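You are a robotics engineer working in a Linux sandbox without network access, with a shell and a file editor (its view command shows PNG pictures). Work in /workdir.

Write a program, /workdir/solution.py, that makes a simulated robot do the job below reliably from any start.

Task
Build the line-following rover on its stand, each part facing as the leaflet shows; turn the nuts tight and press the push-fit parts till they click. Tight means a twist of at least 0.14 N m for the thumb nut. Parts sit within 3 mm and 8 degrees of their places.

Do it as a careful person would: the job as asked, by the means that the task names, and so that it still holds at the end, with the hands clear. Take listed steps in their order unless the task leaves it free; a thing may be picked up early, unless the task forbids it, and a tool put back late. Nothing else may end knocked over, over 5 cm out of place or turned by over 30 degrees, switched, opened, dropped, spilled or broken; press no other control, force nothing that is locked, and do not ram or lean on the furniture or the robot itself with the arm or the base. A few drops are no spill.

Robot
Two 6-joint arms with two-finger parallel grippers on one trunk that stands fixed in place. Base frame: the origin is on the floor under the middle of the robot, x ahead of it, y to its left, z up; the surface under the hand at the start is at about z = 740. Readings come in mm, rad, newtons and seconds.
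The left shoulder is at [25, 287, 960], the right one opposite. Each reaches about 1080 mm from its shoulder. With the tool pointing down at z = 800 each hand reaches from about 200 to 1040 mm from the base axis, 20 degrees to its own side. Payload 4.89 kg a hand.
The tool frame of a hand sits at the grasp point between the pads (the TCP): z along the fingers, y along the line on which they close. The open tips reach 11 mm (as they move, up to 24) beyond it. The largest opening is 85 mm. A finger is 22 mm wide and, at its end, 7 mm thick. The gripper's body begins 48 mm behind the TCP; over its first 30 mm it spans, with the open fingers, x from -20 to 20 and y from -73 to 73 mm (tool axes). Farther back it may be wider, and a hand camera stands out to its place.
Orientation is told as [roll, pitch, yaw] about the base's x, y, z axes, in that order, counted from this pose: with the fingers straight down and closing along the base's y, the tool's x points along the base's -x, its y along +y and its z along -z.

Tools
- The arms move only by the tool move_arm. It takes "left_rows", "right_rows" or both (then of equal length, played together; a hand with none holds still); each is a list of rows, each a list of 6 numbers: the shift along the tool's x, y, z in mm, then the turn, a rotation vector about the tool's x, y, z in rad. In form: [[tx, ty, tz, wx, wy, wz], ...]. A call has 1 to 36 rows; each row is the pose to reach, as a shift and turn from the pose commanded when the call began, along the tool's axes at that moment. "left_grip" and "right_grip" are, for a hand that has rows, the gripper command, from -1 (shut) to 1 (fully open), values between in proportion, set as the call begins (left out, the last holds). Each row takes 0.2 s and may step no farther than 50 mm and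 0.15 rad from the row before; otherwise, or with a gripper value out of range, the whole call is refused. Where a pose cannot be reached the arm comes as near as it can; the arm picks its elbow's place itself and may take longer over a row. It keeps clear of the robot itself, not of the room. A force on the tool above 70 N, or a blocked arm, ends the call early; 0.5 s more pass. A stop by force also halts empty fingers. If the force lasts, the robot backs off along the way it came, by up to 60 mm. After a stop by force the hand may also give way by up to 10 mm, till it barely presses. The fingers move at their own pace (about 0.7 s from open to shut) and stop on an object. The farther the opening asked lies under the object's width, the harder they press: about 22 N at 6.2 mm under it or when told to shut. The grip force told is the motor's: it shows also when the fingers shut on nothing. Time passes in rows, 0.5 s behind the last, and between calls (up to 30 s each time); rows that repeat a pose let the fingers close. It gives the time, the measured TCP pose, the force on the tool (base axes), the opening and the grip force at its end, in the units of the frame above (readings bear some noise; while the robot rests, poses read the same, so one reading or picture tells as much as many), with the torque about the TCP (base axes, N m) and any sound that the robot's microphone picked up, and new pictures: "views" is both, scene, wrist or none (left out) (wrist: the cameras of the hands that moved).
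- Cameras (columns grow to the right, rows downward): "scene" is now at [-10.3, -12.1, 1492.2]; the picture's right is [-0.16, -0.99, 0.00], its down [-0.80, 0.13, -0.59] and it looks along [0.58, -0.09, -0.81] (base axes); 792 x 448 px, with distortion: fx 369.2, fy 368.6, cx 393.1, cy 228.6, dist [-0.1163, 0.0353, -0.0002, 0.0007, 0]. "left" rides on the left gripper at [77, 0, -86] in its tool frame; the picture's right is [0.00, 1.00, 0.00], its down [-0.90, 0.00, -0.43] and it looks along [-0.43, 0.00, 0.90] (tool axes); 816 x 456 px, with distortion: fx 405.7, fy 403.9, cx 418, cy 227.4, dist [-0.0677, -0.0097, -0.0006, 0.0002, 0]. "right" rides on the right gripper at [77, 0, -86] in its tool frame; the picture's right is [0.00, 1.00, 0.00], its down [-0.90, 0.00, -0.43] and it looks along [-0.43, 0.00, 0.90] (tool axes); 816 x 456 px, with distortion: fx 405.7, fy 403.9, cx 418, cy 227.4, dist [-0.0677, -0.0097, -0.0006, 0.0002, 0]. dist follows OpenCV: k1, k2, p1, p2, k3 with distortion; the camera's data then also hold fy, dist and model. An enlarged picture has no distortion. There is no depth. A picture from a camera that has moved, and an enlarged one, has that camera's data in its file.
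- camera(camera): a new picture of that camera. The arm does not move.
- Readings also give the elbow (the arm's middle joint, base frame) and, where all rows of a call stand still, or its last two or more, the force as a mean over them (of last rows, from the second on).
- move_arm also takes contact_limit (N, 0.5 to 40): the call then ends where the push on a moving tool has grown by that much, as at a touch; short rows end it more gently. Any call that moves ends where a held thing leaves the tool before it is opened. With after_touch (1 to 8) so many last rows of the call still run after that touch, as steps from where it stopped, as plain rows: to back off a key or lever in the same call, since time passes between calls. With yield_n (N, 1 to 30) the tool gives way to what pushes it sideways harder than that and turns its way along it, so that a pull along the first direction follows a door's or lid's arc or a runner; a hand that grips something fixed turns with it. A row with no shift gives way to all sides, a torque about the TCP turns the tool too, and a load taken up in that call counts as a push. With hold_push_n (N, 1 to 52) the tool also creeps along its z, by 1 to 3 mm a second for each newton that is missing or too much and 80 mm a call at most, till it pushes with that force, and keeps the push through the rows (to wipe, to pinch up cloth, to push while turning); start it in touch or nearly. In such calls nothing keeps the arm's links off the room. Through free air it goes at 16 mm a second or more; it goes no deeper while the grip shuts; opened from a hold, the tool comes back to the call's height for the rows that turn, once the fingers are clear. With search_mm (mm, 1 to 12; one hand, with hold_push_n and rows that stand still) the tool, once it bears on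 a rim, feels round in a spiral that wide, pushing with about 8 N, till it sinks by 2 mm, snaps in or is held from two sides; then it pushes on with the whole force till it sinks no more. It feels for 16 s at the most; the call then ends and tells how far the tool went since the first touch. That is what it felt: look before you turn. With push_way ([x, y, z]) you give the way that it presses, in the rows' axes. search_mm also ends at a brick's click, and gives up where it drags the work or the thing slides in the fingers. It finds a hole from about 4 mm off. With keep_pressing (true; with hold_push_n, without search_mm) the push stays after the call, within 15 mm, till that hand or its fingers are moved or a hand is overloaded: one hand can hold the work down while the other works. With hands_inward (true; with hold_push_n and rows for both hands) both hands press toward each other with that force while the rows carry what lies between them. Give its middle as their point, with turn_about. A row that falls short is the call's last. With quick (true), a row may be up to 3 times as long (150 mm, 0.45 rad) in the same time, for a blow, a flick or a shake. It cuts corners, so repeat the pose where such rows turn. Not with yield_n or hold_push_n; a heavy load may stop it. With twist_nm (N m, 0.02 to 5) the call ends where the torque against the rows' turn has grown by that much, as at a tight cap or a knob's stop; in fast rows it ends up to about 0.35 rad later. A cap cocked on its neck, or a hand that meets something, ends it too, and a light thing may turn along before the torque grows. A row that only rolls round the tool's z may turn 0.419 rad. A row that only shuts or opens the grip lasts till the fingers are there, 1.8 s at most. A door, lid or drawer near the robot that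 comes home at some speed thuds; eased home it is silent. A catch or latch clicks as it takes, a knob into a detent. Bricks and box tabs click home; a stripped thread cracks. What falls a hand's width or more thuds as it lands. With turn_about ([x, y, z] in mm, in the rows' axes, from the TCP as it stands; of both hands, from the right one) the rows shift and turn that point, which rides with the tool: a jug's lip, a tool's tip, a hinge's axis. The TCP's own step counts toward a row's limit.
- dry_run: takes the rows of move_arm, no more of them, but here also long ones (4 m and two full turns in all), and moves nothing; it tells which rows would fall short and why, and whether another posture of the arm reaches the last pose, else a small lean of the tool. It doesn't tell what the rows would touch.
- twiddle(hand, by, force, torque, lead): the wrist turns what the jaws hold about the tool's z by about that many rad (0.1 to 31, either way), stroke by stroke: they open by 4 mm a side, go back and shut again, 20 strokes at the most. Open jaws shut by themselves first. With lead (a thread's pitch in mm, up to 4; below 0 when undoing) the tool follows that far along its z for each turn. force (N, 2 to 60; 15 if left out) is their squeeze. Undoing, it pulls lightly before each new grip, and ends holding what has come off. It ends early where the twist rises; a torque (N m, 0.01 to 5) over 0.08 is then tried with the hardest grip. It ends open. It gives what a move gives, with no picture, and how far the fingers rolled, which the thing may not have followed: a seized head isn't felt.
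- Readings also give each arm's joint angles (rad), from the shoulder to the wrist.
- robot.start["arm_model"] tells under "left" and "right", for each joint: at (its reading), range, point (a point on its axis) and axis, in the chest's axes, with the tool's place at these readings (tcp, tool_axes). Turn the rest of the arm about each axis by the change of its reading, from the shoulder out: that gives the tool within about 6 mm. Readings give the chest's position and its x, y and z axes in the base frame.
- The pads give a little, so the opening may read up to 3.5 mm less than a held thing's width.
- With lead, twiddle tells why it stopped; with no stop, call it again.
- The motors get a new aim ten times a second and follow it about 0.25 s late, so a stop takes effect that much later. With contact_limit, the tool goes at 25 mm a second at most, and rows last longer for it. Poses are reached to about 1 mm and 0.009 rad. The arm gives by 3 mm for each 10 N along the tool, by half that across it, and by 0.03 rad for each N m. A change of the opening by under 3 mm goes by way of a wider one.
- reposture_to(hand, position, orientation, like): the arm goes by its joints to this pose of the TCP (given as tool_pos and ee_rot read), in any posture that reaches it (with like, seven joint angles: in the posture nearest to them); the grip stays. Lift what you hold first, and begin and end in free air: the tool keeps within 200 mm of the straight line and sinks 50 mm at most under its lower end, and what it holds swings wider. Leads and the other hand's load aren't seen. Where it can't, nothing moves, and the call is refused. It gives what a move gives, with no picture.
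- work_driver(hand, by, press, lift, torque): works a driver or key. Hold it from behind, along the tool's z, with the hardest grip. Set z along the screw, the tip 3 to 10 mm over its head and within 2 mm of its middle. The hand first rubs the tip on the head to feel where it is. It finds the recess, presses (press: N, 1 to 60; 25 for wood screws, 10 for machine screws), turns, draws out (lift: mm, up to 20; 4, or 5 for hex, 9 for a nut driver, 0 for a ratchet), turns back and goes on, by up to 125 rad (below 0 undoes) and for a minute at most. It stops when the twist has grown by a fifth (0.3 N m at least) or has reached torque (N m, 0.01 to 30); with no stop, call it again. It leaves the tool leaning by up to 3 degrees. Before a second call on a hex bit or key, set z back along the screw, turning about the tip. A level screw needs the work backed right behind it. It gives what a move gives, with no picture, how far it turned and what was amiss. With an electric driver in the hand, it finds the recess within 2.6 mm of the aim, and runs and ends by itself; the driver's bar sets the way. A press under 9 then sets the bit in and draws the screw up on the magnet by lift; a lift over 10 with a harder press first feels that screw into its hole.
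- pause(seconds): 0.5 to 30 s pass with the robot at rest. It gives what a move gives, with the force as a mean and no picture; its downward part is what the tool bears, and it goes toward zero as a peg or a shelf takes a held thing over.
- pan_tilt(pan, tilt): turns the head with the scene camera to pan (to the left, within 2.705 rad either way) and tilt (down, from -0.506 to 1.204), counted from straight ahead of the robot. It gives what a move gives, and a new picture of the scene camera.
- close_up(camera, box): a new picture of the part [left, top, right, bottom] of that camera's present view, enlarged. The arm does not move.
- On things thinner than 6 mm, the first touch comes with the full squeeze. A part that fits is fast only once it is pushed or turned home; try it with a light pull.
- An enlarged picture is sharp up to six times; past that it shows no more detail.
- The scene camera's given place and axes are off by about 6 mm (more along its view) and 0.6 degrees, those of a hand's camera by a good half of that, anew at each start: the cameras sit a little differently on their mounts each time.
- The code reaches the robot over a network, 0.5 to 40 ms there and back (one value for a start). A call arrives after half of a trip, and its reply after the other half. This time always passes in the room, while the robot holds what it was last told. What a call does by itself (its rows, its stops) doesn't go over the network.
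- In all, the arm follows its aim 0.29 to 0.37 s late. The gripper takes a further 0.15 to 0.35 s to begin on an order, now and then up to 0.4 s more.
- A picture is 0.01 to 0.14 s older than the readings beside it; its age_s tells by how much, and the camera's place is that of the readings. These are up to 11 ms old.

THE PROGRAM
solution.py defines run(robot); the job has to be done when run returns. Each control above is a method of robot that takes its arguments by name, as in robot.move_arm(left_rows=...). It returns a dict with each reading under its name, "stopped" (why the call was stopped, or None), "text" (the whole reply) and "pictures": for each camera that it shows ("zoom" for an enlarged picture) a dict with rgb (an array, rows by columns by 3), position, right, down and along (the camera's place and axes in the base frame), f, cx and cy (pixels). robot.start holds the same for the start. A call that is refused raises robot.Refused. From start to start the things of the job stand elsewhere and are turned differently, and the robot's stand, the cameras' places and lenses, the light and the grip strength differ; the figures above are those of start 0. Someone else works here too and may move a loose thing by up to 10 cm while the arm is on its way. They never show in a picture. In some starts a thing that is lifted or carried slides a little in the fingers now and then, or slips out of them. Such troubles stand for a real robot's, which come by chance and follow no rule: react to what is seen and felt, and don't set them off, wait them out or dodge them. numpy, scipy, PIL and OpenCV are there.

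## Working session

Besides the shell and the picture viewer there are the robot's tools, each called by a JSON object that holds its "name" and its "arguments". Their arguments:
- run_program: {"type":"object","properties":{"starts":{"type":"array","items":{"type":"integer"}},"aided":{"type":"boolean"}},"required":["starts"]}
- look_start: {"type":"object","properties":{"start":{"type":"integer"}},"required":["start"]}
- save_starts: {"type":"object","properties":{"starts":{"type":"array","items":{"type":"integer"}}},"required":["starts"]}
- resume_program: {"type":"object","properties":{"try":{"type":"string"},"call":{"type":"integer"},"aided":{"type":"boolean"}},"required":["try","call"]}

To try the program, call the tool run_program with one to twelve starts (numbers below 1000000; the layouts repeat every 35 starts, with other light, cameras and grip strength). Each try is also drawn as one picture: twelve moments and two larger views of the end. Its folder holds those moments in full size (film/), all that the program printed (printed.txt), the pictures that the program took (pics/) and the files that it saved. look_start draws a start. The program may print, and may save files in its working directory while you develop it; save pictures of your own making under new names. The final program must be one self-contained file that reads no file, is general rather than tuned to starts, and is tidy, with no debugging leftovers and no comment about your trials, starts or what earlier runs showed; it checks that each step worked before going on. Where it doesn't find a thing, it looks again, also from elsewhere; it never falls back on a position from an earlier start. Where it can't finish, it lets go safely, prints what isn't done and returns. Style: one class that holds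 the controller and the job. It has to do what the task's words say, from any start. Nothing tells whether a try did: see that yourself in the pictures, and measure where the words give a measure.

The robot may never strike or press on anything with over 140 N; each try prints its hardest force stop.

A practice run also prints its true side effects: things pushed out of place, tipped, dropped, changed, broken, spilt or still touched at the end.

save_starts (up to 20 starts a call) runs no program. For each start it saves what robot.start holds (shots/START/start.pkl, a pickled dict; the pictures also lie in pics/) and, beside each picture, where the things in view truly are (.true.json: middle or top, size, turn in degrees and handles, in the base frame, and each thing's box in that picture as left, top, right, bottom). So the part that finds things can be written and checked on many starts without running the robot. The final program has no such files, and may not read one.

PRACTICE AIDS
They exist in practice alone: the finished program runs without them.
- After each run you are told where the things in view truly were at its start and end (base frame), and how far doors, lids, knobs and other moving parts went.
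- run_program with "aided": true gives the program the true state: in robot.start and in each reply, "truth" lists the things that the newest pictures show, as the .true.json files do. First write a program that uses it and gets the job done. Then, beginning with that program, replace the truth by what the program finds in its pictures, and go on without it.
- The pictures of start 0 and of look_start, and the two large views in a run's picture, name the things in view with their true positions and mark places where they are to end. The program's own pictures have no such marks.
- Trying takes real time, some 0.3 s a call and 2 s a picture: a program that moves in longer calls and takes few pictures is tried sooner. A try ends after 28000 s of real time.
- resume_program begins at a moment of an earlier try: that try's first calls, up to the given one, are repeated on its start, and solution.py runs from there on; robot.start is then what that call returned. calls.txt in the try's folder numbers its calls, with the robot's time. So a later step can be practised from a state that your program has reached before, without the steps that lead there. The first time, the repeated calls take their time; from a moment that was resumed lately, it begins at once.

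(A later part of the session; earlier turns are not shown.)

```bash
cd /workdir && cat src/c_parts.py && cat src/b_shape.py
```

```text
# ---------------------------------------------------------------- the kit
# Every part is described as it sits on the finished rover: x to the back, y to the left, z up.

UP, ALL_WAYS = [Z], [Z, -Z, X, -X, Y, -Y]
HALF_TURN = {name: pose(axes=turn(np.pi * axis)) for name, axis in zip('xyz', (X, Y, Z))}


def hold(centre, across, width, face, depth):
    """A way to grip: its middle, the line of closing, the width, the size of the face that the pads may touch,
    and how far past the middle the tips go at best."""
    lines = [np.linspace(-size / 2, size / 2, 11 if size else 1) for size in face]
    return Record(centre=np.array(centre, float), across=across, width=width, depth=depth,
                  touch=np.array(list(itertools.product(*lines))))


def kind(name, solids, rests, holds=(), colour='any', spin=None, flip=None, engage=0.0, push=0.0, lean=0.55,
         spacing=2.0):
    """A sort of thing.

    It may rest with any of `rests` pointing up, looks the same when turned about axis `spin` or by half a turn
    about axis `flip`, first meets its seat `engage` short of home, and goes home with a force of `push` while the
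    gripper leans by `lean` at most.
    """
    return Record(name=name, body=shape(solids, spacing), rests=[unit(up) for up in rests], holds=holds,
                  colour=COLOUR[colour], spin=spin, flips=[pose()] + ([HALF_TURN[flip]] if flip else []),
                  engage=engage, push=push, lean=lean)


def motor(colour, side):
    solids = [box(colour, (-6, 0, 0), (43.6, 21.6, 22.1), 1), box('metal', (21.8, 0, 0), (12, 21.4, 22.2), 1.3),
              box('white', (-6.1, 0, 11.1), (36.1, 13, 0.1)), rod('brass', (11.9, side * 13.5, 0), 1, 8.8, 5.4),
              rod('metal', (11.9, side * 19.8, 0), 1, 4.95, 18, 0.5)]
    holds = [hold((x, 0, 0), Y, 21.6, (22, 0, 19), 2) for x in (-7.5, -15)]
    holds += [hold((-7.5, 0, 0), Z, 22, (22, 18, 0), 2), hold((0, 0, 0), X, 55.6, (0, 18, 19), 2)]
    return kind(colour + ' motor', solids, [Z, -Z, X, -X, side * Y, (0.4, -side * 0.9, 0)], holds, colour,
                engage=5, push=22)


RED_MOTOR, BLUE_MOTOR = motor('red', 1), motor('blue', -1)
WHEEL = kind('wheel', [rod('black', (0, 0, 0), 1, 56.2, 18, 3.2), rod('yellow', (0, 9, 0), 1, 44.1, 0.1),
                       rod('yellow', (0, -9, 0), 1, 44.1, 0.1), rod('yellow', (0, 8, 0), 1, 14, 6),
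                       rod('black', (0, 11, 0), 1, 5.6, 0.1)],
             [Z, Y, -Y], [hold((0, -3, 0), X, 56, (0, 8, 0), 6)], 'yellow', spin=1, engage=12.6, push=25, lean=0.85)
CELL = kind('cell', [rod('purple', (6.25, 0, 0), 0, 17.95, 52.5, 1.4), rod('red', (-25.75, 0, 0), 0, 17.95, 11.5, 1.4),
                     rod('metal', (32.5, 0, 0), 0, 13.8, 0.1), rod('metal', (-31.8, 0, 0), 0, 6, 0.6)],
            [Z, X, -X], [hold((x, 0, 0), Y, 18, (30, 0, 0), 4.5) for x in (0, 12, -12)], 'purple',
            spin=0, engage=14, push=27)
SENSOR = kind('line sensor', [box('green', (0, 0, 0), (22, 16, 20.6), 2.1), rod('white', (0, 0, 10.7), 2, 5.85, 0.8)],
              ALL_WAYS, [hold((0, 0, 0), Y, 16, (18, 0, 17), 1), hold((0, 0, 0), X, 22, (0, 12, 17), 1),
                         hold((0, 0, 0.4), Z, 21, (4, 4, 0), 4)],
              'green', flip='z', engage=6, push=22)
SPACER = kind('spacer', [rod('white', (0, 0, 0), 2, 12, 29.7), rod('any', (0, 0, 14.85), 2, 5.65, 0.1),
                         rod('any', (0, 0, -14.85), 2, 5.65, 0.1)],
              [Z, X], [hold((0, 0, 5), Y, 12, (0, 0, 18), 4), hold((0, 0, -2), Y, 12, (0, 0, 24), 2)], 'white',
              spin=2, flip='x', engage=45, spacing=1.5)
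DECK = kind('deck', [box('orange', (0, 0, -2), (99.8, 115.7, 4))]
            + frame('black', (20, 0, 2.95), (46.8, 56.7, 5.9), 2.5) + frame('black', (-36, 0, 5.9), (14.5, 24.7, 11.8), 2.4)
            + [rod('any', (x, side * y, 0), 2, 5.8, 0.1) for x, y in ((-38, 44), (38, 49)) for side in (1, -1)],
            UP, [hold((20, 0, 3), Y, 57, (40, 0, 6), 2), hold((-36, 0, 6), Y, 25, (14, 0, 12), 4),
                 hold((20, 0, 3), X, 47, (0, 40, 6), 2), hold((-36, 0, 6), X, 15, (0, 24, 12), 4)], 'orange',
            engage=15, spacing=3.0)
NUT = kind('thumb nut', [rod('brass', (0, 0, 1.8), 2, 19.1, 9), rod('brass', (0, 0, -4.5), 2, 14.8, 3.6),
                         rod('any', (0, 0, 6.3), 2, 5.7, 0.1), rod('any', (0, 0, -6.3), 2, 5.7, 0.1)],
           [Z, -Z, X], [hold((0, 0, 1.8), Y, 21, (0, 0, 9), 0.5)], 'brass', spin=2, engage=11, lean=0.05, spacing=1.5)
CONTROLLER = kind('controller', [box('teal', (0, 0, 0), (39.9, 49.7, 19.4), 2.2), box('white', (7, 0, 9.7), (13, 34, 0.1)),
                                 rod('green', (-11, 0, 10.2), 2, 7.7, 1)],
                  ALL_WAYS, [hold((0, 0, 0), Y, 50, (36, 0, 15), 1), hold((0, 0, 0), X, 40, (0, 46, 15), 1),
                             hold((0, 0, 0), Z, 19, (36, 46, 0), 1)], 'teal', engage=6, push=22)
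SONAR = kind('sonar', [box('blue', (0, 0, 0), (12, 44, 25.2), 2), box('black', (0, 0, -18.7), (7.5, 17.8, 12.3), 0.6)]
             + [rod('metal', (-9.75, y, -0.15), 0, 16, 7.5, 0.5) for y in (12, -12)]
             + [rod('black', (-13.5, y, -0.15), 0, 12.2, 0.1) for y in (12, -12)],
             ALL_WAYS, [hold((0, 0, 0), Y, 44, (10, 0, 22), 3), hold((-3.75, 0, 0), X, 19.5, (0, 22, 8), 4)],
             'blue', engage=12, push=22, lean=0.85)
MAST = kind('mast', [rod('metal', (0, 0, -33.5), 2, 8, 13, 0.6), rod('black', (0, 0, -3.7), 2, 13.6, 46.6, 0.8),
                     rod('orange', (0, 0, 27.2), 2, 21.8, 15.2, 0.7), rod('orange', (0, 0, 34.5), 2, 17.9, 11.5, 2.8)],
            [Z, (1, 0, -0.11)], [hold((0, 0, 27), Y, 22, (0, 0, 14), 6), hold((0, 0, 3), Y, 14, (0, 0, 24), 4)],
            'orange', spin=2, engage=12.5, push=22, lean=1.1)

STUDS = [(-53, 44), (-53, -44), (23, 49), (23, -49)]
CHASSIS = kind('chassis', [box('metal', (0, 0, -1.5), (199.6, 115.4, 3)), rod('black', (80.1, 0, 6.3), 2, 15.6, 12.6),
                           rod('any', (80.1, 0, 12.6), 2, 8.6, 0.1), box('black', (-7, 0, 1), (72.5, 59.6, 2))]
               + [box('black', (x, 0, 7.85), (2.7, 59.6, 15.7)) for x in (-41.9, 27.9)]
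               + [rod('metal', (x, y, 22.4), 2, 4.8, 44.8, 0.5) for x, y in STUDS]
               + [solid for side, colour in ((1, 'red'), (-1, 'blue')) for solid in
                  frame('black', (67.1, side * 43, 2.45), (62.8, 28.7, 4.9), 2.7)
                  + frame('black', (-83.1, side * 26, 2.95), (28.8, 22.8, 5.9), 2.7)
                  + [box(colour, (67.1, side * 43, 0.1), (53.8, 19.8, 0.1)), box('red', (-30.8, side * 17, 2.1), (12.3, 12.3, 0.1))]
                  + [box('black', (x, side * y, 5.6), (9.4, 2.65, 11.2)) for x in (-31, 17) for y in (6.1, 27.9)]],
               UP, colour='black', spacing=3.0)
STAND = kind('stand', [box('any', (0, 0, -30.5), (219, 150, 3)), box('any', (0, 0, -17), (208, 124, 27))], UP, spacing=3.0)
TABLE_BELOW_CHASSIS = 32.0


def board(side, fixtures):
    cradle = [box('wood', (55, -side * 89 + y, 4), (50, 3, 8)) for y in (13, -13)]
    return kind('board', [box('wood', (0, 0, -4), (220, 260, 8))] + cradle + fixtures, UP, colour='wood', spacing=3.0)


BOARDS = {1: board(1, [rod('wood', (63, y, 5), 2, 4.5, 10) for y in (-26, 16, 58, 100)]
                   + [box('wood', (-52, y, 2), (40, 3, 4)) for y in (-25, -6, 30, 49)]),
          -1: board(-1, [rod('wood', (-7, -51, 6), 2, 19, 12), rod('any', (-7, -51, 12), 2, 9, 0.1),
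                         box('wood', (-75, -51, 4), (15, 25, 8))])}
DECK_REST = kind('deck rest', [box('wood', (0, y, 0), (89.5, 9.6, 11.6)) for y in (30, -30)]
                 + [box('wood', (0, 0, -3.6), (11.6, 50.4, 4.4))], UP, colour='wood', flip='z', spacing=3.0)
LEAFLET = kind('leaflet', [box('white', (0, 0, 0), (3, 426, 303))], [(-0.5, 0, 0.866)], colour='white', spacing=8.0)


def seat(part, place, axes=np.eye(3), way=-Z, on='chassis'):
    """Where a part belongs on the chassis or on the deck, and the way it goes in."""
    return Record(kind=part, pose=pose(place, axes), way=way, on=on)


STEPS = ([seat(RED_MOTOR, (67.1, 43, 11.2)), seat(BLUE_MOTOR, (67.1, -43, 11.2)),
          seat(WHEEL, (79, 70.2, 11.2), turn(np.pi * Z), -Y), seat(WHEEL, (79, -70.2, 11.2), way=Y)]
         + [seat(CELL, (-7, y, 11)) for y in (17, -17)] + [seat(SENSOR, (-83.1, y, 10.1)) for y in (26, -26)]
         + [seat(SPACER, (x, y, 15)) for x, y in STUDS] + [seat(DECK, (-15, 0, 34))]
         + [seat(NUT, (x, y, 40.3)) for x, y in STUDS]
         + [seat(CONTROLLER, (20, 0, 9.5), on='deck'), seat(SONAR, (-36, 0, 24.9), on='deck'), seat(MAST, (80.1, 0, 40))])


def look_alikes(part, place, step=np.pi / 12):
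    """All the poses in which the part is the same as at this one."""
    if part.spin is None:
        return [place @ flip for flip in part.flips]
    axis = np.eye(3)[part.spin]
    level = np.cross(Z, place[:3, part.spin]) @ place[:3, :3]
    if np.linalg.norm(level) > 0.05:
        place = place @ pose(axes=between(part.holds[0].across, level * np.sign(level @ part.holds[0].across + 1e-9)))
    return [place @ pose(axes=turn(axis * angle)) @ flip
            for flip in part.flips for angle in np.arange(0, 2 * np.pi - 1e-6, step)]


def difference(part, a, b):
    """Distance and angle between two poses of a part, its symmetry aside."""
    if part.spin is None:
        return min((gap(a @ flip, b) for flip in part.flips), key=lambda g: g[1])
    along = max((a @ flip)[:3, part.spin] @ b[:3, part.spin] for flip in part.flips)
    return gap(a, b)[0], np.arccos(np.clip(along, -1, 1))


def nearest_alike(part, place, like):
    """The look-alike of a pose that is turned least from another."""
    place = max((place @ flip for flip in part.flips), key=lambda p: -gap(p, like)[1] if part.spin is None
                else p[:3, part.spin] @ like[:3, part.spin])
    if part.spin is None:
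        return place
    return pose(place[:3, 3], between(like[:3, part.spin], place[:3, part.spin]) @ like[:3, :3])


def lowest(body, axes):
    """How far the body reaches below its origin when turned so."""
    return -(body.skin @ axes[2]).min()


def thing(part, place):
    """A thing of some kind at a pose in the room."""
    return Record(kind=part, body=part.body, pose=place)


def size_of(body):
    return np.linalg.norm(body.skin, axis=1).max()

# ---------------------------------------------------------------- shapes

COLOURS = ['any', 'red', 'blue', 'green', 'purple', 'orange', 'yellow', 'teal', 'white', 'black', 'metal', 'brass',
           'wood', 'table']
COLOUR = {name: i for i, name in enumerate(COLOURS)}


def box(colour, centre, size, rounding=0.0):
    return Record(colour=COLOUR[colour], centre=np.array(centre, float), half=np.array(size, float) / 2, axis=None,
                  rounding=rounding)


def rod(colour, centre, axis, diameter, length, rounding=0.0):
    half = np.full(3, diameter / 2)
    half[axis] = length / 2
    return Record(colour=COLOUR[colour], centre=np.array(centre, float), half=half, axis=axis, rounding=rounding)


def frame(colour, centre, size, wall):
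    """The four walls of a socket."""
    (x, y, z), (a, b, h) = centre, size
    return ([box(colour, (x, y + s * (b - wall) / 2, z), (a, wall, h)) for s in (1, -1)]
            + [box(colour, (x + s * (a - wall) / 2, y, z), (wall, b, h)) for s in (1, -1)])


def edges_of(solid, spacing):
    """Rows of (point, tangent, the two faces' normals, rounding) along a solid's edges; a rod's side has no faces."""
    rows, axes, r = [], np.eye(3), solid.rounding
    flat = int(np.argmin(solid.half)) if solid.half.min() < 0.2 else None

    def along(k):
        n = max(2, int(2 * solid.half[k] / spacing + 0.5))
        return ((np.arange(n) + 0.5) / n * 2 - 1) * (solid.half[k] - r)

    if solid.axis is None:
        for k, a, b in itertools.product(range(3), (1, -1), (1, -1)):
            i, j = (k + 1) % 3, (k + 2) % 3
            if k == flat or (i == flat and a < 0) or (j == flat and b < 0):
                continue
            n1, n2 = a * axes[i], b * axes[j]
            core = solid.centre + n1 * (solid.half[i] - r) + n2 * (solid.half[j] - r)
            rows += [np.r_[core + t * axes[k], axes[k], n1, n2, r] for t in along(k)]
        return rows
    k, i, j = solid.axis, (solid.axis + 1) % 3, (solid.axis + 2) % 3
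    n = max(12, 4 * int(np.pi * solid.half[i] / spacing / 2 + 0.5))
    for end, angle in itertools.product((1,) if flat == k else (1, -1), (np.arange(n) + 0.5) * 2 * np.pi / n):
        out = np.cos(angle) * axes[i] + np.sin(angle) * axes[j]
        core = solid.centre + end * axes[k] * (solid.half[k] - r) + out * (solid.half[i] - r)
        rows.append(np.r_[core, np.cross(axes[k], out), end * axes[k], out, r])
    if flat != k:
        rows += [np.r_[solid.centre + t * axes[k], s * axes[k], np.zeros(6), solid.half[i]]
                 for s in (1, -1) for t in along(k)]
    return rows


def shape(solids, spacing=2.0):
    """A body made of axis-aligned boxes and rods."""
    edges = [edges_of(solid, spacing) for solid in solids]
    centre, half = np.array([s.centre for s in solids]), np.array([s.half for s in solids])
    low, high = (centre - half).min(0), (centre + half).max(0)
    return Record(solids=solids, spacing=spacing, skin=skin(solids, 1.5 * spacing), centre=centre, half=half, colour=np.array([s.colour for s in solids]),
                  edges=np.concatenate(edges), owner=np.repeat(np.arange(len(solids)), [len(e) for e in edges]),
                  low=low, high=high, corners=np.array(list(itertools.product(*zip(low, high)))))


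def cast(body, origin, rays):
    """For each solid of the body and each ray, how far along the ray it is met (inf if not)."""
    rays = np.where(np.abs(rays) < 1e-9, 1e-9, rays).T
    origin = np.reshape(np.transpose(origin), (3, -1))
    slope = 1 / rays
    depth = np.empty((len(body.solids), rays.shape[1]))
    for n, solid in enumerate(body.solids):
        start = origin - solid.centre[:, None]
        if solid.axis is None:
            middle, reach = -start * slope, solid.half[:, None] * np.abs(slope)
            near, far = (middle - reach).max(0), (middle + reach).min(0)
        else:
            k, i, j = solid.axis, (solid.axis + 1) % 3, (solid.axis + 2) % 3
            a, b = rays[i] ** 2 + rays[j] ** 2, start[i] * rays[i] + start[j] * rays[j]
            square = b * b - a * (start[i] ** 2 + start[j] ** 2 - solid.half[i] ** 2)
            root = np.sign(square) * np.sqrt(np.abs(square))
            middle, reach = -start[k] * slope[k], solid.half[k] * np.abs(slope[k])
            near, far = np.maximum((-b - root) / a, middle - reach), np.minimum((root - b) / a, middle + reach)
        depth[n] = np.where((near <= far) & (far > 0), near, np.inf)
    return depth


def outline(body, eye):
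    """The edge points of a body that show from the eye, with outward directions and the colours on either side."""
    core, tangent, n1, n2, r = np.split(body.edges, [3, 6, 9, 12], axis=1)
    sight = unit(core - eye)
    facing1, facing2 = (n1 * sight).sum(1), (n2 * sight).sum(1)
    side = ~n1.any(1)
    crease = (facing1 < 0) & (facing2 < 0)
    out = unit(np.cross(tangent, sight))
    out *= np.where(((n1 + n2) * out).sum(1) < 0, -1, 1)[:, None]
    thin = body.half[body.owner].min(1) < 0.2
    out = np.where((thin & crease)[:, None], out * np.sign((np.where(
        body.half[body.owner].argmin(1)[:, None] == np.abs(n1).argmax(1)[:, None], n2, n1) * out).sum(1))[:, None], out)
    points = core + r * np.where(crease[:, None], (n1 + n2) * np.sqrt(0.5), out)
    crease &= ~thin
    index = np.nonzero(side | (facing1 < 0) | (facing2 < 0))[0]
    offset = points[index] + 0.3 * out[index] * ~crease[index, None] - eye
    depth = cast(body, eye, unit(offset))
    depth[body.owner[index], np.arange(len(index))] = np.inf
    nearest, far = depth.min(0), np.linalg.norm(offset, axis=1)
    inner = body.colour[body.owner[index]]
    outer = np.where(crease[index], inner, np.where(np.isinf(nearest), 0, body.colour[depth.argmin(0)]))
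    keep = (nearest > far - 0.6) & ((inner != outer) | (crease[index] & (nearest > far + 0.3)))
    index = index[keep]
    return Record(index=index, points=points[index], out=out[index], inner=inner[keep], outer=outer[keep],
                  crease=crease[index])


def skin(solids, spacing):
    """Points all over the surfaces of some solids."""
    points = []
    for solid in solids:
        lines = [np.linspace(-1, 1, int(2 * h / spacing) + 2) for h in solid.half]
        faces = [np.stack(np.meshgrid(*[[-1, 1] if i == k else line for i, line in enumerate(lines)]), -1).reshape(-1, 3)
                 for k in range(3)]
        grid = np.concatenate(faces)
        if solid.axis is not None:
            across = np.arange(3) != solid.axis
            grid[:, across] = unit(grid[:, across]) * np.abs(grid[:, across]).max(1, keepdims=True)
        points.append(solid.centre + grid * solid.half)
    return np.concatenate(points)


def distance(solids, points):
    """How far each point lies outside the solids; inside it is negative."""
    nearest = np.full(len(points), np.inf)
    for solid in solids:
        offset = np.abs(points - solid.centre).T
        beyond = offset - solid.half[:, None]
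        if solid.axis is not None:
            i, j = (solid.axis + 1) % 3, (solid.axis + 2) % 3
            beyond = np.stack([beyond[solid.axis], np.hypot(offset[i], offset[j]) - solid.half[i]])
        nearest = np.minimum(nearest, np.sqrt((np.maximum(beyond, 0) ** 2).sum(0)) + np.minimum(beyond.max(0), 0))
    return nearest


def moved(solids, place):
    """The same solids at a pose whose axes are square to theirs."""
    swap = np.abs(np.round(place[:3, :3]))
    return [Record(colour=s.colour, centre=apply(place, s.centre), half=swap @ s.half, rounding=s.rounding,
                   axis=None if s.axis is None else int(swap[:, s.axis].argmax())) for s in solids]
```

```bash
cd /workdir && cat src/d_arm.py && cat src/e_vision.py
```

```text
# ---------------------------------------------------------------- the arms

SIDE = {'left': 1, 'right': -1}
OPEN = 85.0
HAND_CAMERA = pose((77, 0, -86), np.array([[0, 1, 0], [-0.9026, 0, -0.4305], [-0.4305, 0, 0.9026]]).T)
WRIST_RANGE = 2.95


def tip(width):
    """How far the finger tips reach past the grasp point at an opening."""
    return np.sqrt(57.13 ** 2 - (37.57 - (OPEN - width) / 2) ** 2) - 32.74


def fingers(inner, outer=None):
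    """The room that the fingers take at an opening, or while they move between two."""
    outer = inner if outer is None else outer
    end, start = tip(inner), tip(outer)

    def pair(half, near, far, top, bottom):
        near, far = inner / 2 + near, outer / 2 + far
        return [box('black', (0, side * (near + far) / 2, (start - top + end - bottom) / 2),
                    (2 * half, far - near, end - bottom - start + top)) for side in (1, -1)]

    return pair(11, 0, 7.5, 38, 0) + pair(7, 7, 14, 42, 6) + pair(19.5, 0, 33, 55, 39)


def gripper(inner, outer):
    """The room that the whole gripper takes."""
    knee = tip(inner) - 52
    return fingers(inner, outer) + [
        box('black', (0, 0, (knee - 95) / 2), (40, 135 + 16 * outer / OPEN, knee + 95)),
        rod('black', (0, 0, -135), 2, 76, 110), box('black', (67, 0, -95.5), (58, 40, 35)),
        box('black', (-44, 0, -99), (22, 34, 42)), rod('black', (0, 0, -245), 2, 125, 120)]


def posture(hand, tool):
    """How the arm stands for a tool pose: the last joint's angle, the reach to spare, and points along the wrist."""
    mirror = np.array([1, -SIDE[hand], 1])
    place, across, along = tool[:3, 3] * mirror, tool[:3, 0] * mirror, tool[:3, 2] * mirror
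    shoulder = np.array([60, -420, 960])
    wrist = place - 242 * along - shoulder
    pan = np.arctan2(wrist[1], wrist[0]) - np.arcsin(134 / max(np.hypot(wrist[0], wrist[1]), 135))
    aside = np.array([-np.sin(pan), np.cos(pan), 0])
    link = unit(np.cross(along, aside))
    forearm_end = wrist - 100 * link - 134 * aside
    reach = np.linalg.norm(forearm_end)
    spare = min(817 - reach, reach - 200, 400 * (0.93 - abs(along @ aside)), 400 * (0.9 - link[2]))
    roll = np.arctan2(np.cross(-link, across) @ along, -link @ across)
    joints = np.array([wrist, wrist - 100 * link, forearm_end])
    return Record(roll=-SIDE[hand] * roll, spare=spare, joints=(joints + shoulder) * mirror)


def reachable(hand, tool, spare=12):
    stance = posture(hand, tool)
    return stance.spare > spare and abs(stance.roll) < WRIST_RANGE and tool[1, 3] * SIDE[hand] > -260


def path(hand, start, end, stride=40.0):
    """Poses along the straight line between two, turning the way that the last joint allows."""
    swing = turn_vector(between(start[:3, 2], end[:3, 2]))
    first, last = posture(hand, start).roll, posture(hand, end).roll

    def at(share):
        tool = pose(start[:3, 3] + share * (end[:3, 3] - start[:3, 3]), turn(share * swing) @ start[:3, :3])
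        return tool @ pose(axes=turn(Z * (first + share * (last - first) - posture(hand, tool).roll)))

    count = int(max(gap(start, end)[0] / stride, abs(last - first) / 0.13, np.linalg.norm(swing) / 0.13)) + 1
    while True:
        poses = [at(share) for share in np.arange(1, count) / count] + [end]
        if count > 100 or all(gap(a, b)[1] < 0.135 for a, b in zip([start] + poses, poses)):
            return poses
        count += 1 + count // 5


def nearest(solids, place, points, most):
    """How near the points come to some solids at a pose, up to `most`."""
    local = (points - place[:3, 3]) @ place[:3, :3]
    x, y, z = local.T
    for solid in solids:
        (a, b, c), (da, db, dc) = solid.centre, solid.half + max(most, 0)
        slab = np.nonzero(np.abs(z - c) < dc)[0]
        close = slab[(np.abs(x[slab] - a) < da) & (np.abs(y[slab] - b) < db)]
        if len(close):
            most = min(most, distance([solid], local[close]).min())
    return most


def clearance(hand, tool, opening, points, floor, load=None, most=25):
    """How near the arm, with its fingers between two openings and with its load, comes to the points or the floor."""
    solids, joints = gripper(*opening), posture(hand, tool).joints
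    bottom = tool[2, 3] + min(s.centre @ tool[2, :3] - s.half @ np.abs(tool[2, :3]) for s in solids)
    wrist_bottom = joints[:, 2].min() - 65
    most = min(most, bottom - floor, wrist_bottom - floor)
    if load:
        place = tool @ load.pose
        load_bottom = apply(place, load.body.corners)[:, 2].min()
        most = nearest(load.body.solids, place, points[points[:, 2] > load_bottom - most], min(most, load_bottom - floor))
    high = points[points[:, 2] > wrist_bottom - most]
    most = min(most, np.linalg.norm(high[:, None] - joints, axis=2).min(initial=200) - 65)
    return nearest(solids, tool, points[points[:, 2] > bottom - most], most)


def grips(part):
    """The ways to hold a part that keep the gripper off it, each with the tool's pose in the part's frame and a cost."""
    found = []
    for rank, way in enumerate(part.holds):
        for sign, angle, less in itertools.product((1, -1), np.arange(24) * np.pi / 12, (0, 1.5, 3, 5, 7, 9)):
            across, depth = sign * way.across, way.depth - less
            along = turn(across * angle) @ np.roll(way.across, 1)
            axes = np.c_[np.cross(across, along), across, along]
            touch = way.touch @ axes
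            bite = np.minimum(depth - touch[:, 2], 11 - np.abs(touch[:, 0])).max()
            tool = pose(way.centre + along * (depth - tip(way.width)), axes)
            if bite >= 2 and nearest(gripper(way.width + 2, way.width + 8), tool, part.body.skin, 1) > 0.4:
                found.append(Record(tool=tool, width=way.width, cost=0.3 * rank + 0.15 * less + 0.5 * max(4 - bite, 0)))
    return found


def lean_of(tool):
    """How far the fingers point away from straight down."""
    return np.arccos(np.clip(-tool[..., 2, 2], -1, 1))


def slope_of(tool):
    """How far the line of closing is from level."""
    return np.abs(tool[..., 2, 1])


def cheapest(options, extra, patience=8):
    """The least total and its option among (cost, option) pairs.

    `extra` is slow, so it is asked only if need be, and only `patience` more times once an option works.
    """
    least, best = np.inf, None
    for cost, option in sorted(options, key=lambda pair: pair[0]):
        patience -= best is not None
        if cost >= least or patience < 0:
            break
        total = cost + extra(option)
        if total < least:
            least, best = total, option
    return least, best


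# ---------------------------------------------------------------- pictures

# For each colour: the ends of its line in the plane of ln(red / green) and ln(blue / green), the width of that line,
# and the least and most brightness, with the surroundings at 1.
TINTS = {'red': ((0.55, -0.05), (1.7, -0.1), 0.17, 0.1, 3), 'blue': ((-0.35, 0.5), (-1.3, 1.2), 0.22, 0.1, 3),
         'green': ((-0.5, -0.25), (-1.7, -0.8), 0.18, 0.1, 3), 'purple': ((0.25, 0.45), (0.9, 1.3), 0.17, 0.1, 3),
         'orange': ((0.5, -0.75), (0.9, -1.7), 0.2, 0.25, 3), 'yellow': ((0.25, -1.2), (0.3, -2.8), 0.16, 0.15, 3),
         'teal': ((-0.2, 0.05), (-0.7, 0.15), 0.1, 0.1, 0.68), 'white': ((-0.05, 0.03), (0.1, -0.15), 0.09, 0.55, 3),
         'black': ((-0.05, 0.02), (0.08, -0.1), 0.2, 0, 0.5), 'metal': ((-0.15, 0.1), (0.2, -0.35), 0.1, 0.2, 3),
         'brass': ((0, -0.2), (0.25, -0.9), 0.15, 0.2, 3), 'wood': ((0.14, -0.26), (0.36, -0.62), 0.06, 0.4, 1.6),
         'table': ((-0.02, 0), (-0.25, 0.14), 0.055, 0.5, 1.3)}
LEVEL = 150.0


def likeness(rgb):
    """For each pixel and colour, from 0 to 1, how well a surface of that colour would explain it."""
    tint = np.log((rgb[..., [0, 2]] + 6) / (rgb[..., 1:2] + 6))
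    brightness = rgb @ np.array([0.33, 0.47, 0.2]) / LEVEL
    result = np.ones(rgb.shape[:-1] + (len(COLOURS),), np.float32)
    for name, (start, end, width, least, most) in TINTS.items():
        line, offset = np.subtract(end, start), tint - start
        aside = offset - np.clip(offset @ line / (line @ line), 0, 1)[..., None] * line
        inside = np.clip((brightness - least) / 0.12 + 1, 0, 1) * np.clip((most - brightness) / 0.12 + 1, 0, 1)
        result[..., COLOUR[name]] = np.exp(-0.5 * ((aside ** 2).sum(-1) / width ** 2) ** 1.5) * inside
    return result


def evidence_table():
    """For each of 64^3 pixel values and each colour: from -1 (surely not that) to 1 (that, and no background)."""
    levels = np.arange(64) * 4 + 1.5
    like = likeness(np.stack(np.meshgrid(levels, levels, levels, indexing='ij'), -1).reshape(-1, 3))
    ground = np.repeat(like[:, [COLOUR['wood'], COLOUR['table']]].max(1, keepdims=True), len(COLOURS), 1)
    ground[:, COLOUR['wood']], ground[:, COLOUR['table']] = like[:, COLOUR['table']], like[:, COLOUR['wood']]
    for shiny in ('white', 'brass'):
        like[:, COLOUR[shiny]] = np.maximum(like[:, COLOUR[shiny]], 0.8 * like[:, [COLOUR['wood'], COLOUR['table']]].max(1))
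    table = like * (1 - ground) - (1 - like) * (1 + ground) / 2
    table[:, COLOUR['any']] = 0
    return table


EVIDENCE = evidence_table()


def balanced(rgb):
    """The picture with the colour cast taken out, so that table and boards look as usual."""
    rgb = cv2.GaussianBlur(rgb.astype(np.float32), (0, 0), 0.7)
    sample = rgb[::12, ::12].reshape(-1, 3)
    brightness = sample.mean(1)
    sample = sample[brightness > 0.6 * np.percentile(brightness, 75)]
    gain = np.clip(LEVEL / np.median(sample.mean(1)), 0.75, 1.6)
    shifts = np.linspace(-0.16, 0.16, 9)
    casts = np.array([[red, 0, blue] for red in shifts for blue in shifts])
    like = likeness(sample[::4] * gain * np.exp(casts)[:, None])
    merit = like[..., [COLOUR['wood'], COLOUR['table']]].max(-1).mean(1) - 3 * (casts ** 2).sum(1)
    weight = np.exp((merit - merit.max()) / 0.02)
    return rgb * (gain * np.exp(weight @ casts / weight.sum())).astype(np.float32)


def make_view(picture, camera, screens=()):
    """A picture without distortion, its camera's pose, and the (body, pose) pairs that may hide things in it."""
    rgb = balanced(picture['rgb'])
    return Record(rgb=rgb, lab=cv2.cvtColor(np.minimum(rgb / 300, 1), cv2.COLOR_RGB2Lab), camera=camera,
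                  eye=camera[:3, 3], focal=picture['f'], centre=np.array([picture['cx'], picture['cy']]) - 0.5,
                  size=np.array(rgb.shape[1::-1]), screens=list(screens))


def project(view, points):
    local = apply(inverse(view.camera), points)
    return local[..., :2] / np.maximum(local[..., 2:], 1) * view.focal + view.centre


def rays(view, pixels):
    flat = (np.asarray(pixels, float) - view.centre) / view.focal
    return unit(np.concatenate([flat, np.ones_like(flat[..., :1])], -1)) @ view.camera[:3, :3].T


def on_level(view, pixels, height):
    """Where the rays through pixels reach a height."""
    along = rays(view, pixels)
    return view.eye + along * (height - view.eye[2]) / np.minimum(along[..., 2:], -0.01)


def seen(view, points):
    """Which points are in the picture with nothing known before them."""
    pixels = project(view, points)
    clear = ((pixels > 3) & (pixels < view.size - 4)).all(1)
    far = np.linalg.norm(points - view.eye, axis=1)
    for body, place in view.screens:
        depth = cast(body, apply(inverse(place), view.eye), unit(points - view.eye) @ place[:3, :3])
        clear &= depth.min(0) > far - 1
    return clear


def sample(image, pixels):
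    return cv2.remap(image, pixels.astype(np.float32), None, cv2.INTER_LINEAR, borderMode=cv2.BORDER_REPLICATE)


def codes(rgb):
    """Each pixel's row in the table of evidence."""
    level = np.clip(rgb / np.maximum(rgb.max(-1, keepdims=True) / 255, 1) / 4, 0, 63).astype(np.int32)
    return (level[..., 0] * 64 + level[..., 1]) * 64 + level[..., 2]


# ---------------------------------------------------------------- fitting shapes to pictures

AREA_WORTH = 1 / 6


def surface(body, eye):
    """An even scatter of the body's points that face the eye, their colours, and the area that each stands for."""
    middle = (body.low + body.high) / 2
    axes = between(Z, middle - eye)
    span = (body.corners - middle) @ axes[:, :2]
    step = max(0.7 * body.spacing, np.sqrt(np.prod(np.ptp(span, axis=0)) / 700))
    lines = [np.arange(low, high, step) for low, high in zip(1.08 * span.min(0), 1.08 * span.max(0))]
    along = unit(middle + np.stack(np.meshgrid(*lines), -1).reshape(-1, 2) @ axes[:, :2].T - eye)
    depth = cast(body, eye, along)
    met = np.isfinite(depth.min(0))
    return eye + along[met] * depth.min(0)[met, None], body.colour[depth.argmin(0)[met]], step ** 2


def edges_near(view, body, place, reach):
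    """Looks across the body's outline, by `reach` either way, for the three likeliest edges at each point."""
    line = outline(body, apply(inverse(place), view.eye))
    points, out = apply(place, line.points), line.out @ place[:3, :3].T
    keep = seen(view, points) & seen(view, points + out * min(reach, 2))
    if keep.sum() < 4:
        return None
    points, out, inner, outer = points[keep], out[keep], line.inner[keep], line.outer[keep]
    tangents = body.edges[line.index[keep], 3:6] @ place[:3, :3].T
    pixels = project(view, points)
    ahead = project(view, points + tangents) - pixels
    scale = view.focal / np.median((points - view.eye) @ view.camera[:3, 2])
    along = unit(ahead)
    normal = along[:, ::-1] * (1, -1)
    normal *= np.sign(((project(view, points + out) - pixels) * normal).sum(1, keepdims=True) + 1e-9)
    step = max(0.5, reach * scale / 24)
    lag = max(1, round(1 / step))
    offsets = step * np.arange(-(count := int(max(reach * scale, 2) / step) + 4 * lag), count + 1)
    grid = pixels[:, None] + offsets[:, None] * normal[:, None]
    lab = sum(sample(view.lab, grid + shift * along[:, None]) for shift in (-1.5, 0, 1.5)) / 3 * (1, 1.5, 1.5)
    slope = np.linalg.norm(lab[:, 2 * lag:] - lab[:, :-2 * lag], axis=2)[:, 2 * lag:-2 * lag]
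    code = codes(sample(view.rgb, grid))
    ours = EVIDENCE[code, inner[:, None]] - EVIDENCE[code, outer[:, None]]
    change = (ours[:, :-6 * lag] - ours[:, 6 * lag:]) / 2
    worth = slope / (slope + 5) * np.clip(0.75 + change, 0.15, 1.25)
    before, peak, after = slope[:, :-2], slope[:, 1:-1], slope[:, 2:]
    worth = worth[:, 1:-1] * (peak >= before) * (peak > after)
    found = offsets[3 * lag + 1:-3 * lag - 1] + step * np.clip(
        0.5 * (before - after) / np.minimum(before - 2 * peak + after, -1e-6), -0.5, 0.5)
    best = np.argsort(-worth, axis=1)[:, :3]
    pull = np.stack([((project(view, points + axis * 0.01) - pixels) * normal).sum(1) for axis in (X, Y, Z)], 1)
    length = np.minimum(np.linalg.norm(ahead, axis=1) / scale, 1) * body.spacing * np.where(line.crease[keep], 0.2, 1)
    return Record(points=points, pull=pull * 100 / scale, length=length, grain=1 / scale,
                  found=np.take_along_axis(found, best, 1) / scale, worth=np.take_along_axis(worth, best, 1))


def stiffness(shift, angle, axes=np.eye(3)):
    """How firmly a pose is believed, from the spread of its place and of its angles along some axes."""
    spread = np.r_[np.broadcast_to(shift, 3), np.broadcast_to(angle, 3)]
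    both = np.kron(np.eye(2), axes)
    return both @ np.diag(spread ** -2.0) @ both.T


def twist_between(a, b):
    return np.r_[b[:3, 3] - a[:3, 3], turn_vector(b[:3, :3] @ a[:3, :3].T)]


def refine(body, place, views, reaches=(4, 2, 1), belief=stiffness(6, 0.25)):
    """Moves a pose until the body's outline lies on edges of the views. Gives the pose and its stiffness."""
    start, firmness = place, belief
    for reach in reaches:
        parts = [e for e in (edges_near(view, body, place, reach) for view in views) if e]
        if not parts:
            break
        points, pull, length, found, worth = (np.concatenate([getattr(e, name) for e in parts])
                                              for name in ('points', 'pull', 'length', 'found', 'worth'))
        noise = np.concatenate([np.full(len(e.points), np.hypot(0.12, 0.4 * e.grain)) for e in parts])[:, None]
        lever = np.c_[pull, np.cross(points - place[:3, 3], pull)]
        step, back = np.zeros(6), twist_between(place, start)
        for width in reach * np.array([0.7, 0.6, 0.5, 0.4, 0.3, 0.25, 0.2, 0.2]):
            near = worth * np.exp(-0.5 * (found - (lever @ step)[:, None]) ** 2 / (width ** 2 + noise ** 2))
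            share = near / (near.sum(1, keepdims=True) + 0.25) * length[:, None] / 8 / noise ** 2
            firmness = belief + lever.T @ (lever * share.sum(1, keepdims=True))
            step = np.linalg.solve(firmness, lever.T @ (share * found).sum(1) + belief @ back)
        place = pose(place[:3, 3] + step[:3], turn(step[3:]) @ place[:3, :3])
    return place, firmness


def rate(body, place, views, slack=0.35):
    """How well the views bear out a pose: the sum of the evidence, that as a share of the most, and the amount seen."""
    total = amount = 0.0
    for view in views:
        edges = edges_near(view, body, place, 3 * slack)
        if not edges:
            continue
        near = np.exp(-0.5 * edges.found ** 2 / (slack ** 2 + edges.grain ** 2))
        points, colours, area = surface(body, apply(inverse(place), view.eye))
        points = apply(place, points)
        pixels = sample(view.rgb, project(view, points)[None])[0]
        shown = seen(view, points)
        total += (2 * np.minimum(edges.worth * near, 0.8).max(1) - 0.6) @ edges.length
        total += EVIDENCE[codes(pixels), colours][shown].sum() * area * AREA_WORTH
        amount += edges.length.sum() + shown.sum() * area * AREA_WORTH
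    return Record(pose=place, total=total, share=total / max(amount, 1), amount=amount)


def patch(view, centre, radius, grain):
    """The view around a point, square to the line of sight: maps of edges in six directions, then of each colour."""
    axes = between(Z, centre - view.eye)
    line = np.arange(-(half := int(radius / grain)), half + 1) * grain
    points = centre + np.stack(np.meshgrid(line, line), -1) @ axes[:, :2].T
    shown = seen(view, points[::3, ::3].reshape(-1, 3)).reshape((2 * half) // 3 + 1, -1)
    shown = cv2.resize(shown.astype(np.float32), points.shape[:2])
    pixels = project(view, points)
    blur = max(0.4 * grain * view.focal / np.linalg.norm(centre - view.eye), 0.3)
    lab, rgb = (sample(cv2.GaussianBlur(image, (0, 0), blur), pixels) for image in (view.lab, view.rgb))
    right, down = (cv2.Sobel(lab, cv2.CV_32F, *way) / 4 for way in ((1, 0), (0, 1)))
    maps = []
    for angle in np.arange(6) * np.pi / 6:
        c, s = np.float32(np.cos(angle)), np.float32(np.sin(angle))
        edge = np.linalg.norm(c * right + s * down, axis=2) - np.linalg.norm(c * down - s * right, axis=2) - 1.5
        edge = np.maximum(edge, 0)
        maps.append(2 * cv2.GaussianBlur(cv2.dilate(edge / (edge + 5), np.ones((2, 2))), (0, 0), 0.8) - 0.6)
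    maps = np.concatenate([maps, np.moveaxis(EVIDENCE[codes(rgb)], 2, 0)]) * shown
    return Record(maps=maps.astype(np.float32), axes=axes, eye=view.eye, half=half)


def match(body, place, area, shifts, grain):
    """The evidence in a patch for the body at a pose, with each of these shifts."""
    eye = apply(inverse(place), area.eye)
    line, (points, colours, weight) = outline(body, eye), surface(body, eye)
    axes = place[:3, :3].T @ area.axes
    out, tangents = line.out @ axes, body.edges[line.index, 3:6] @ axes
    layers = np.r_[np.round(np.arctan2(out[:, 1], out[:, 0]) * 6 / np.pi).astype(int) % 6, 6 + colours]
    weights = np.r_[np.hypot(tangents[:, 0], tangents[:, 1]) * body.spacing * np.where(line.crease, 0.2, 1),
                    np.full(len(points), weight * AREA_WORTH)].astype(np.float32)
    local = (np.r_[line.points, points] - eye) @ axes
    moves = np.round(shifts @ area.axes[:, :2] / grain).astype(int)
    first, size = moves.min(0), np.ptp(moves, axis=0) + 1
    corner = np.round(local[:, :2] / local[:, 2:] * np.linalg.norm(eye) / grain).astype(int) + area.half + first
    corner = np.clip(corner, 0, 2 * area.half + 1 - size)
    windows = np.lib.stride_tricks.sliding_window_view(area.maps, size[::-1], (1, 2))
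    scores = np.tensordot(weights, windows[layers, corner[:, 1], corner[:, 0]], 1)
    return scores[moves[:, 1] - first[1], moves[:, 0] - first[0]]


def resting_turns(part, yaws=None):
    """The ways in which a part may be turned when it lies on something level."""
    turns = []
    for up in part.rests:
        upright = part.spin is not None and abs(up[part.spin]) > 0.9
        for yaw in [0] if upright else np.arange(0, 2 * np.pi - 0.01, np.pi / 12) if yaws is None else yaws:
            axes = pose(axes=turn(Z * yaw) @ between(up, Z))
            if all(difference(part, axes, other)[1] > 0.01 for other in turns[-24:] if len(part.flips) > 1):
                turns.append(axes)
    return [t[:3, :3] for t in turns]


def search(part, near, views, reach, floors, turns, tilts=0, keep=6):
    """The likeliest poses of a part that lies within reach of a point, on a floor at one of these heights."""
    body = part.body
    size = size_of(body)
    grain = max(0.55 * body.spacing, reach / 28)
    centre = np.r_[near[:2], np.mean(floors) + min(size / 2, lowest(body, turns[0]))]
    areas = [patch(view, centre, 1.15 * (size + reach) + np.ptp(floors) + 0.5 * size, grain) for view in views]
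    line = np.arange(-reach, reach + 0.01, grain)
    grid = np.stack(np.meshgrid(line, line, np.array(floors, float) - centre[2]), -1).reshape(-1, 3)
    grid = grid[np.hypot(grid[:, 0], grid[:, 1]) <= reach]

    def best_place(axes):
        shifts = grid + Z * lowest(body, axes)
        scores = sum(match(body, pose(centre, axes), area, shifts, grain) for area in areas)
        return Record(total=scores.max(), pose=pose(centre + shifts[scores.argmax()], axes))

    found = distinct(part, [best_place(axes) for axes in turns], 0.3)
    for _ in range(tilts):
        leans = [turn(Z * k * np.pi / 3) @ X * 0.3 for k in range(6)]
        found += [best_place(turn(lean) @ guess.pose[:3, :3]) for guess in found[:4] for lean in leans]
        found = distinct(part, found, 0.25)
    return [guess.pose for guess in distinct(part, found, 0.5)[:keep]]


def distinct(part, guesses, angle, most=12):
    """The best guesses, without those that are nearly the same as a better one."""
    kept = []
    for guess in sorted(guesses, key=lambda g: -g.total):
        if len(kept) < most and all((difference(part, guess.pose, k.pose) > np.array([8, angle])).any() for k in kept):
            kept.append(guess)
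    return kept


def settle(part, guesses, views, reaches=(4, 2, 1)):
    """Refines and rates guesses; gives the distinct ones, best first."""
    return distinct(part, [rate(part.body, refine(part.body, guess, views, reaches)[0], views) for guess in guesses], 0.5)


def covered(view, solids_at):
    """The pixels that some (solid, pose) pairs take up."""
    mask = np.zeros(view.size[::-1], np.uint8)
    signs = np.array(list(itertools.product((1, -1), repeat=3)))
    for solid, place in solids_at:
        corners = project(view, apply(place, solid.centre + signs * (solid.half + 1.5)))
        cv2.fillConvexPoly(mask, cv2.convexHull(np.clip(corners, -5000, 5000).astype(np.int32)), 1)
    return mask > 0


def hints(view, part, known):
    """Where a picture has the part's colour, or for a shiny part any contrast, that no known thing accounts for."""
    shiny = COLOURS[part.colour] in ('white', 'brass')
    solids = [(solid, t.pose) for t in known for solid in t.body.solids]
    alike = (part.colour, COLOUR['white'], COLOUR['metal'], COLOUR['any']) if shiny else (part.colour, COLOUR['white'])
    evidence = EVIDENCE[codes(view.rgb), part.colour]
    heat = np.maximum(evidence, 0)
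    heat[covered(view, [pair for pair in solids if pair[0].colour in alike])] = 0
    if shiny:
        lab = np.clip(view.lab * 2 + (0, 128, 128), 0, 255).astype(np.uint8)
        contrast = np.linalg.norm(lab.astype(np.float32) - cv2.medianBlur(lab, int(view.focal / 16) * 2 + 1), axis=2)
        contrast[covered(view, [pair for pair in solids if pair[0].colour != COLOUR['wood'] or pair[0].half.max() < 60])] = 0
        heat = np.maximum(heat / 2, np.clip(contrast / 30 - 0.15, 0, 1) * (evidence > -0.45))
    shown = ~covered(view, [(solid, place) for body, place in view.screens for solid in body.solids])
    return np.dstack([heat * shown, shown]).astype(np.float32)


def spots(part, views, known, middle, extent, heights, most):
    """The places in an area, at some heights, where the views agree best that the part may be."""
    lines = [np.arange(-half, half, 2.5) + centre for centre, half in zip(middle, extent)]
    images, found = [hints(view, part, known) for view in views], []
    for height in heights:
        grid = np.stack(np.meshgrid(*lines, height), -1)[:, :, 0]
        total = sum(cv2.remap(image, project(view, grid).astype(np.float32), None, cv2.INTER_LINEAR)
                    for view, image in zip(views, images))
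        heat = cv2.GaussianBlur(total[..., 0] / (total[..., 1] + 0.3), (0, 0), max(size_of(part.body) / 12, 1.6))
        peaks = (heat == cv2.dilate(heat, np.ones((9, 9)))) & (heat > 0.07)
        found += zip(heat[peaks], grid[peaks])
    kept = []
    for _, place in sorted(found, key=lambda pair: -pair[0]):
        if all(np.hypot(*(place - other)[:2]) > 0.7 * size_of(part.body) for other in kept):
            kept.append(place)
    return kept[:most]


def best_views(views, point, radius, count=3):
    """The views that show all round a point from nearest."""
    ring = point + radius * np.array([(0, 0, 0), X, -X, Y, -Y, Z])
    shown = [(seen(view, ring).mean(), view) for view in views]
    shown.sort(key=lambda pair: np.linalg.norm(pair[1].eye - point) / (pair[0] + 0.01))
    return [view for share, view in shown[:count] if share > 0.6]


def hand_eye(views, fits):
    """From fits of one fixed body in several views: the error of the camera's mount, and the body's true pose."""
    first = fits[0][0]
    normal, right = np.diag(np.r_[np.zeros(6), np.full(3, 5.0 ** -2), np.full(3, 0.01 ** -2)]), np.zeros(12)
    for view, (place, firmness) in zip(views, fits):
        axes = view.camera[:3, :3]
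        swing = np.cross(axes.T, place[:3, 3] - view.eye).T
        effect = np.block([[np.eye(3), np.zeros((3, 3)), -axes, -swing], [np.zeros((3, 3)), np.eye(3), np.zeros((3, 3)), -axes]])
        weight = np.linalg.inv(np.linalg.inv(firmness) + np.linalg.inv(stiffness(0.15, 0.001)))
        normal += effect.T @ weight @ effect
        right += effect.T @ weight @ twist_between(first, place)
    body_shift, body_turn, mount_shift, mount_turn = np.linalg.solve(normal, right).reshape(4, 3)
    return pose(mount_shift, turn(mount_turn)), pose(first[:3, 3] + body_shift, turn(body_turn) @ first[:3, :3])
```

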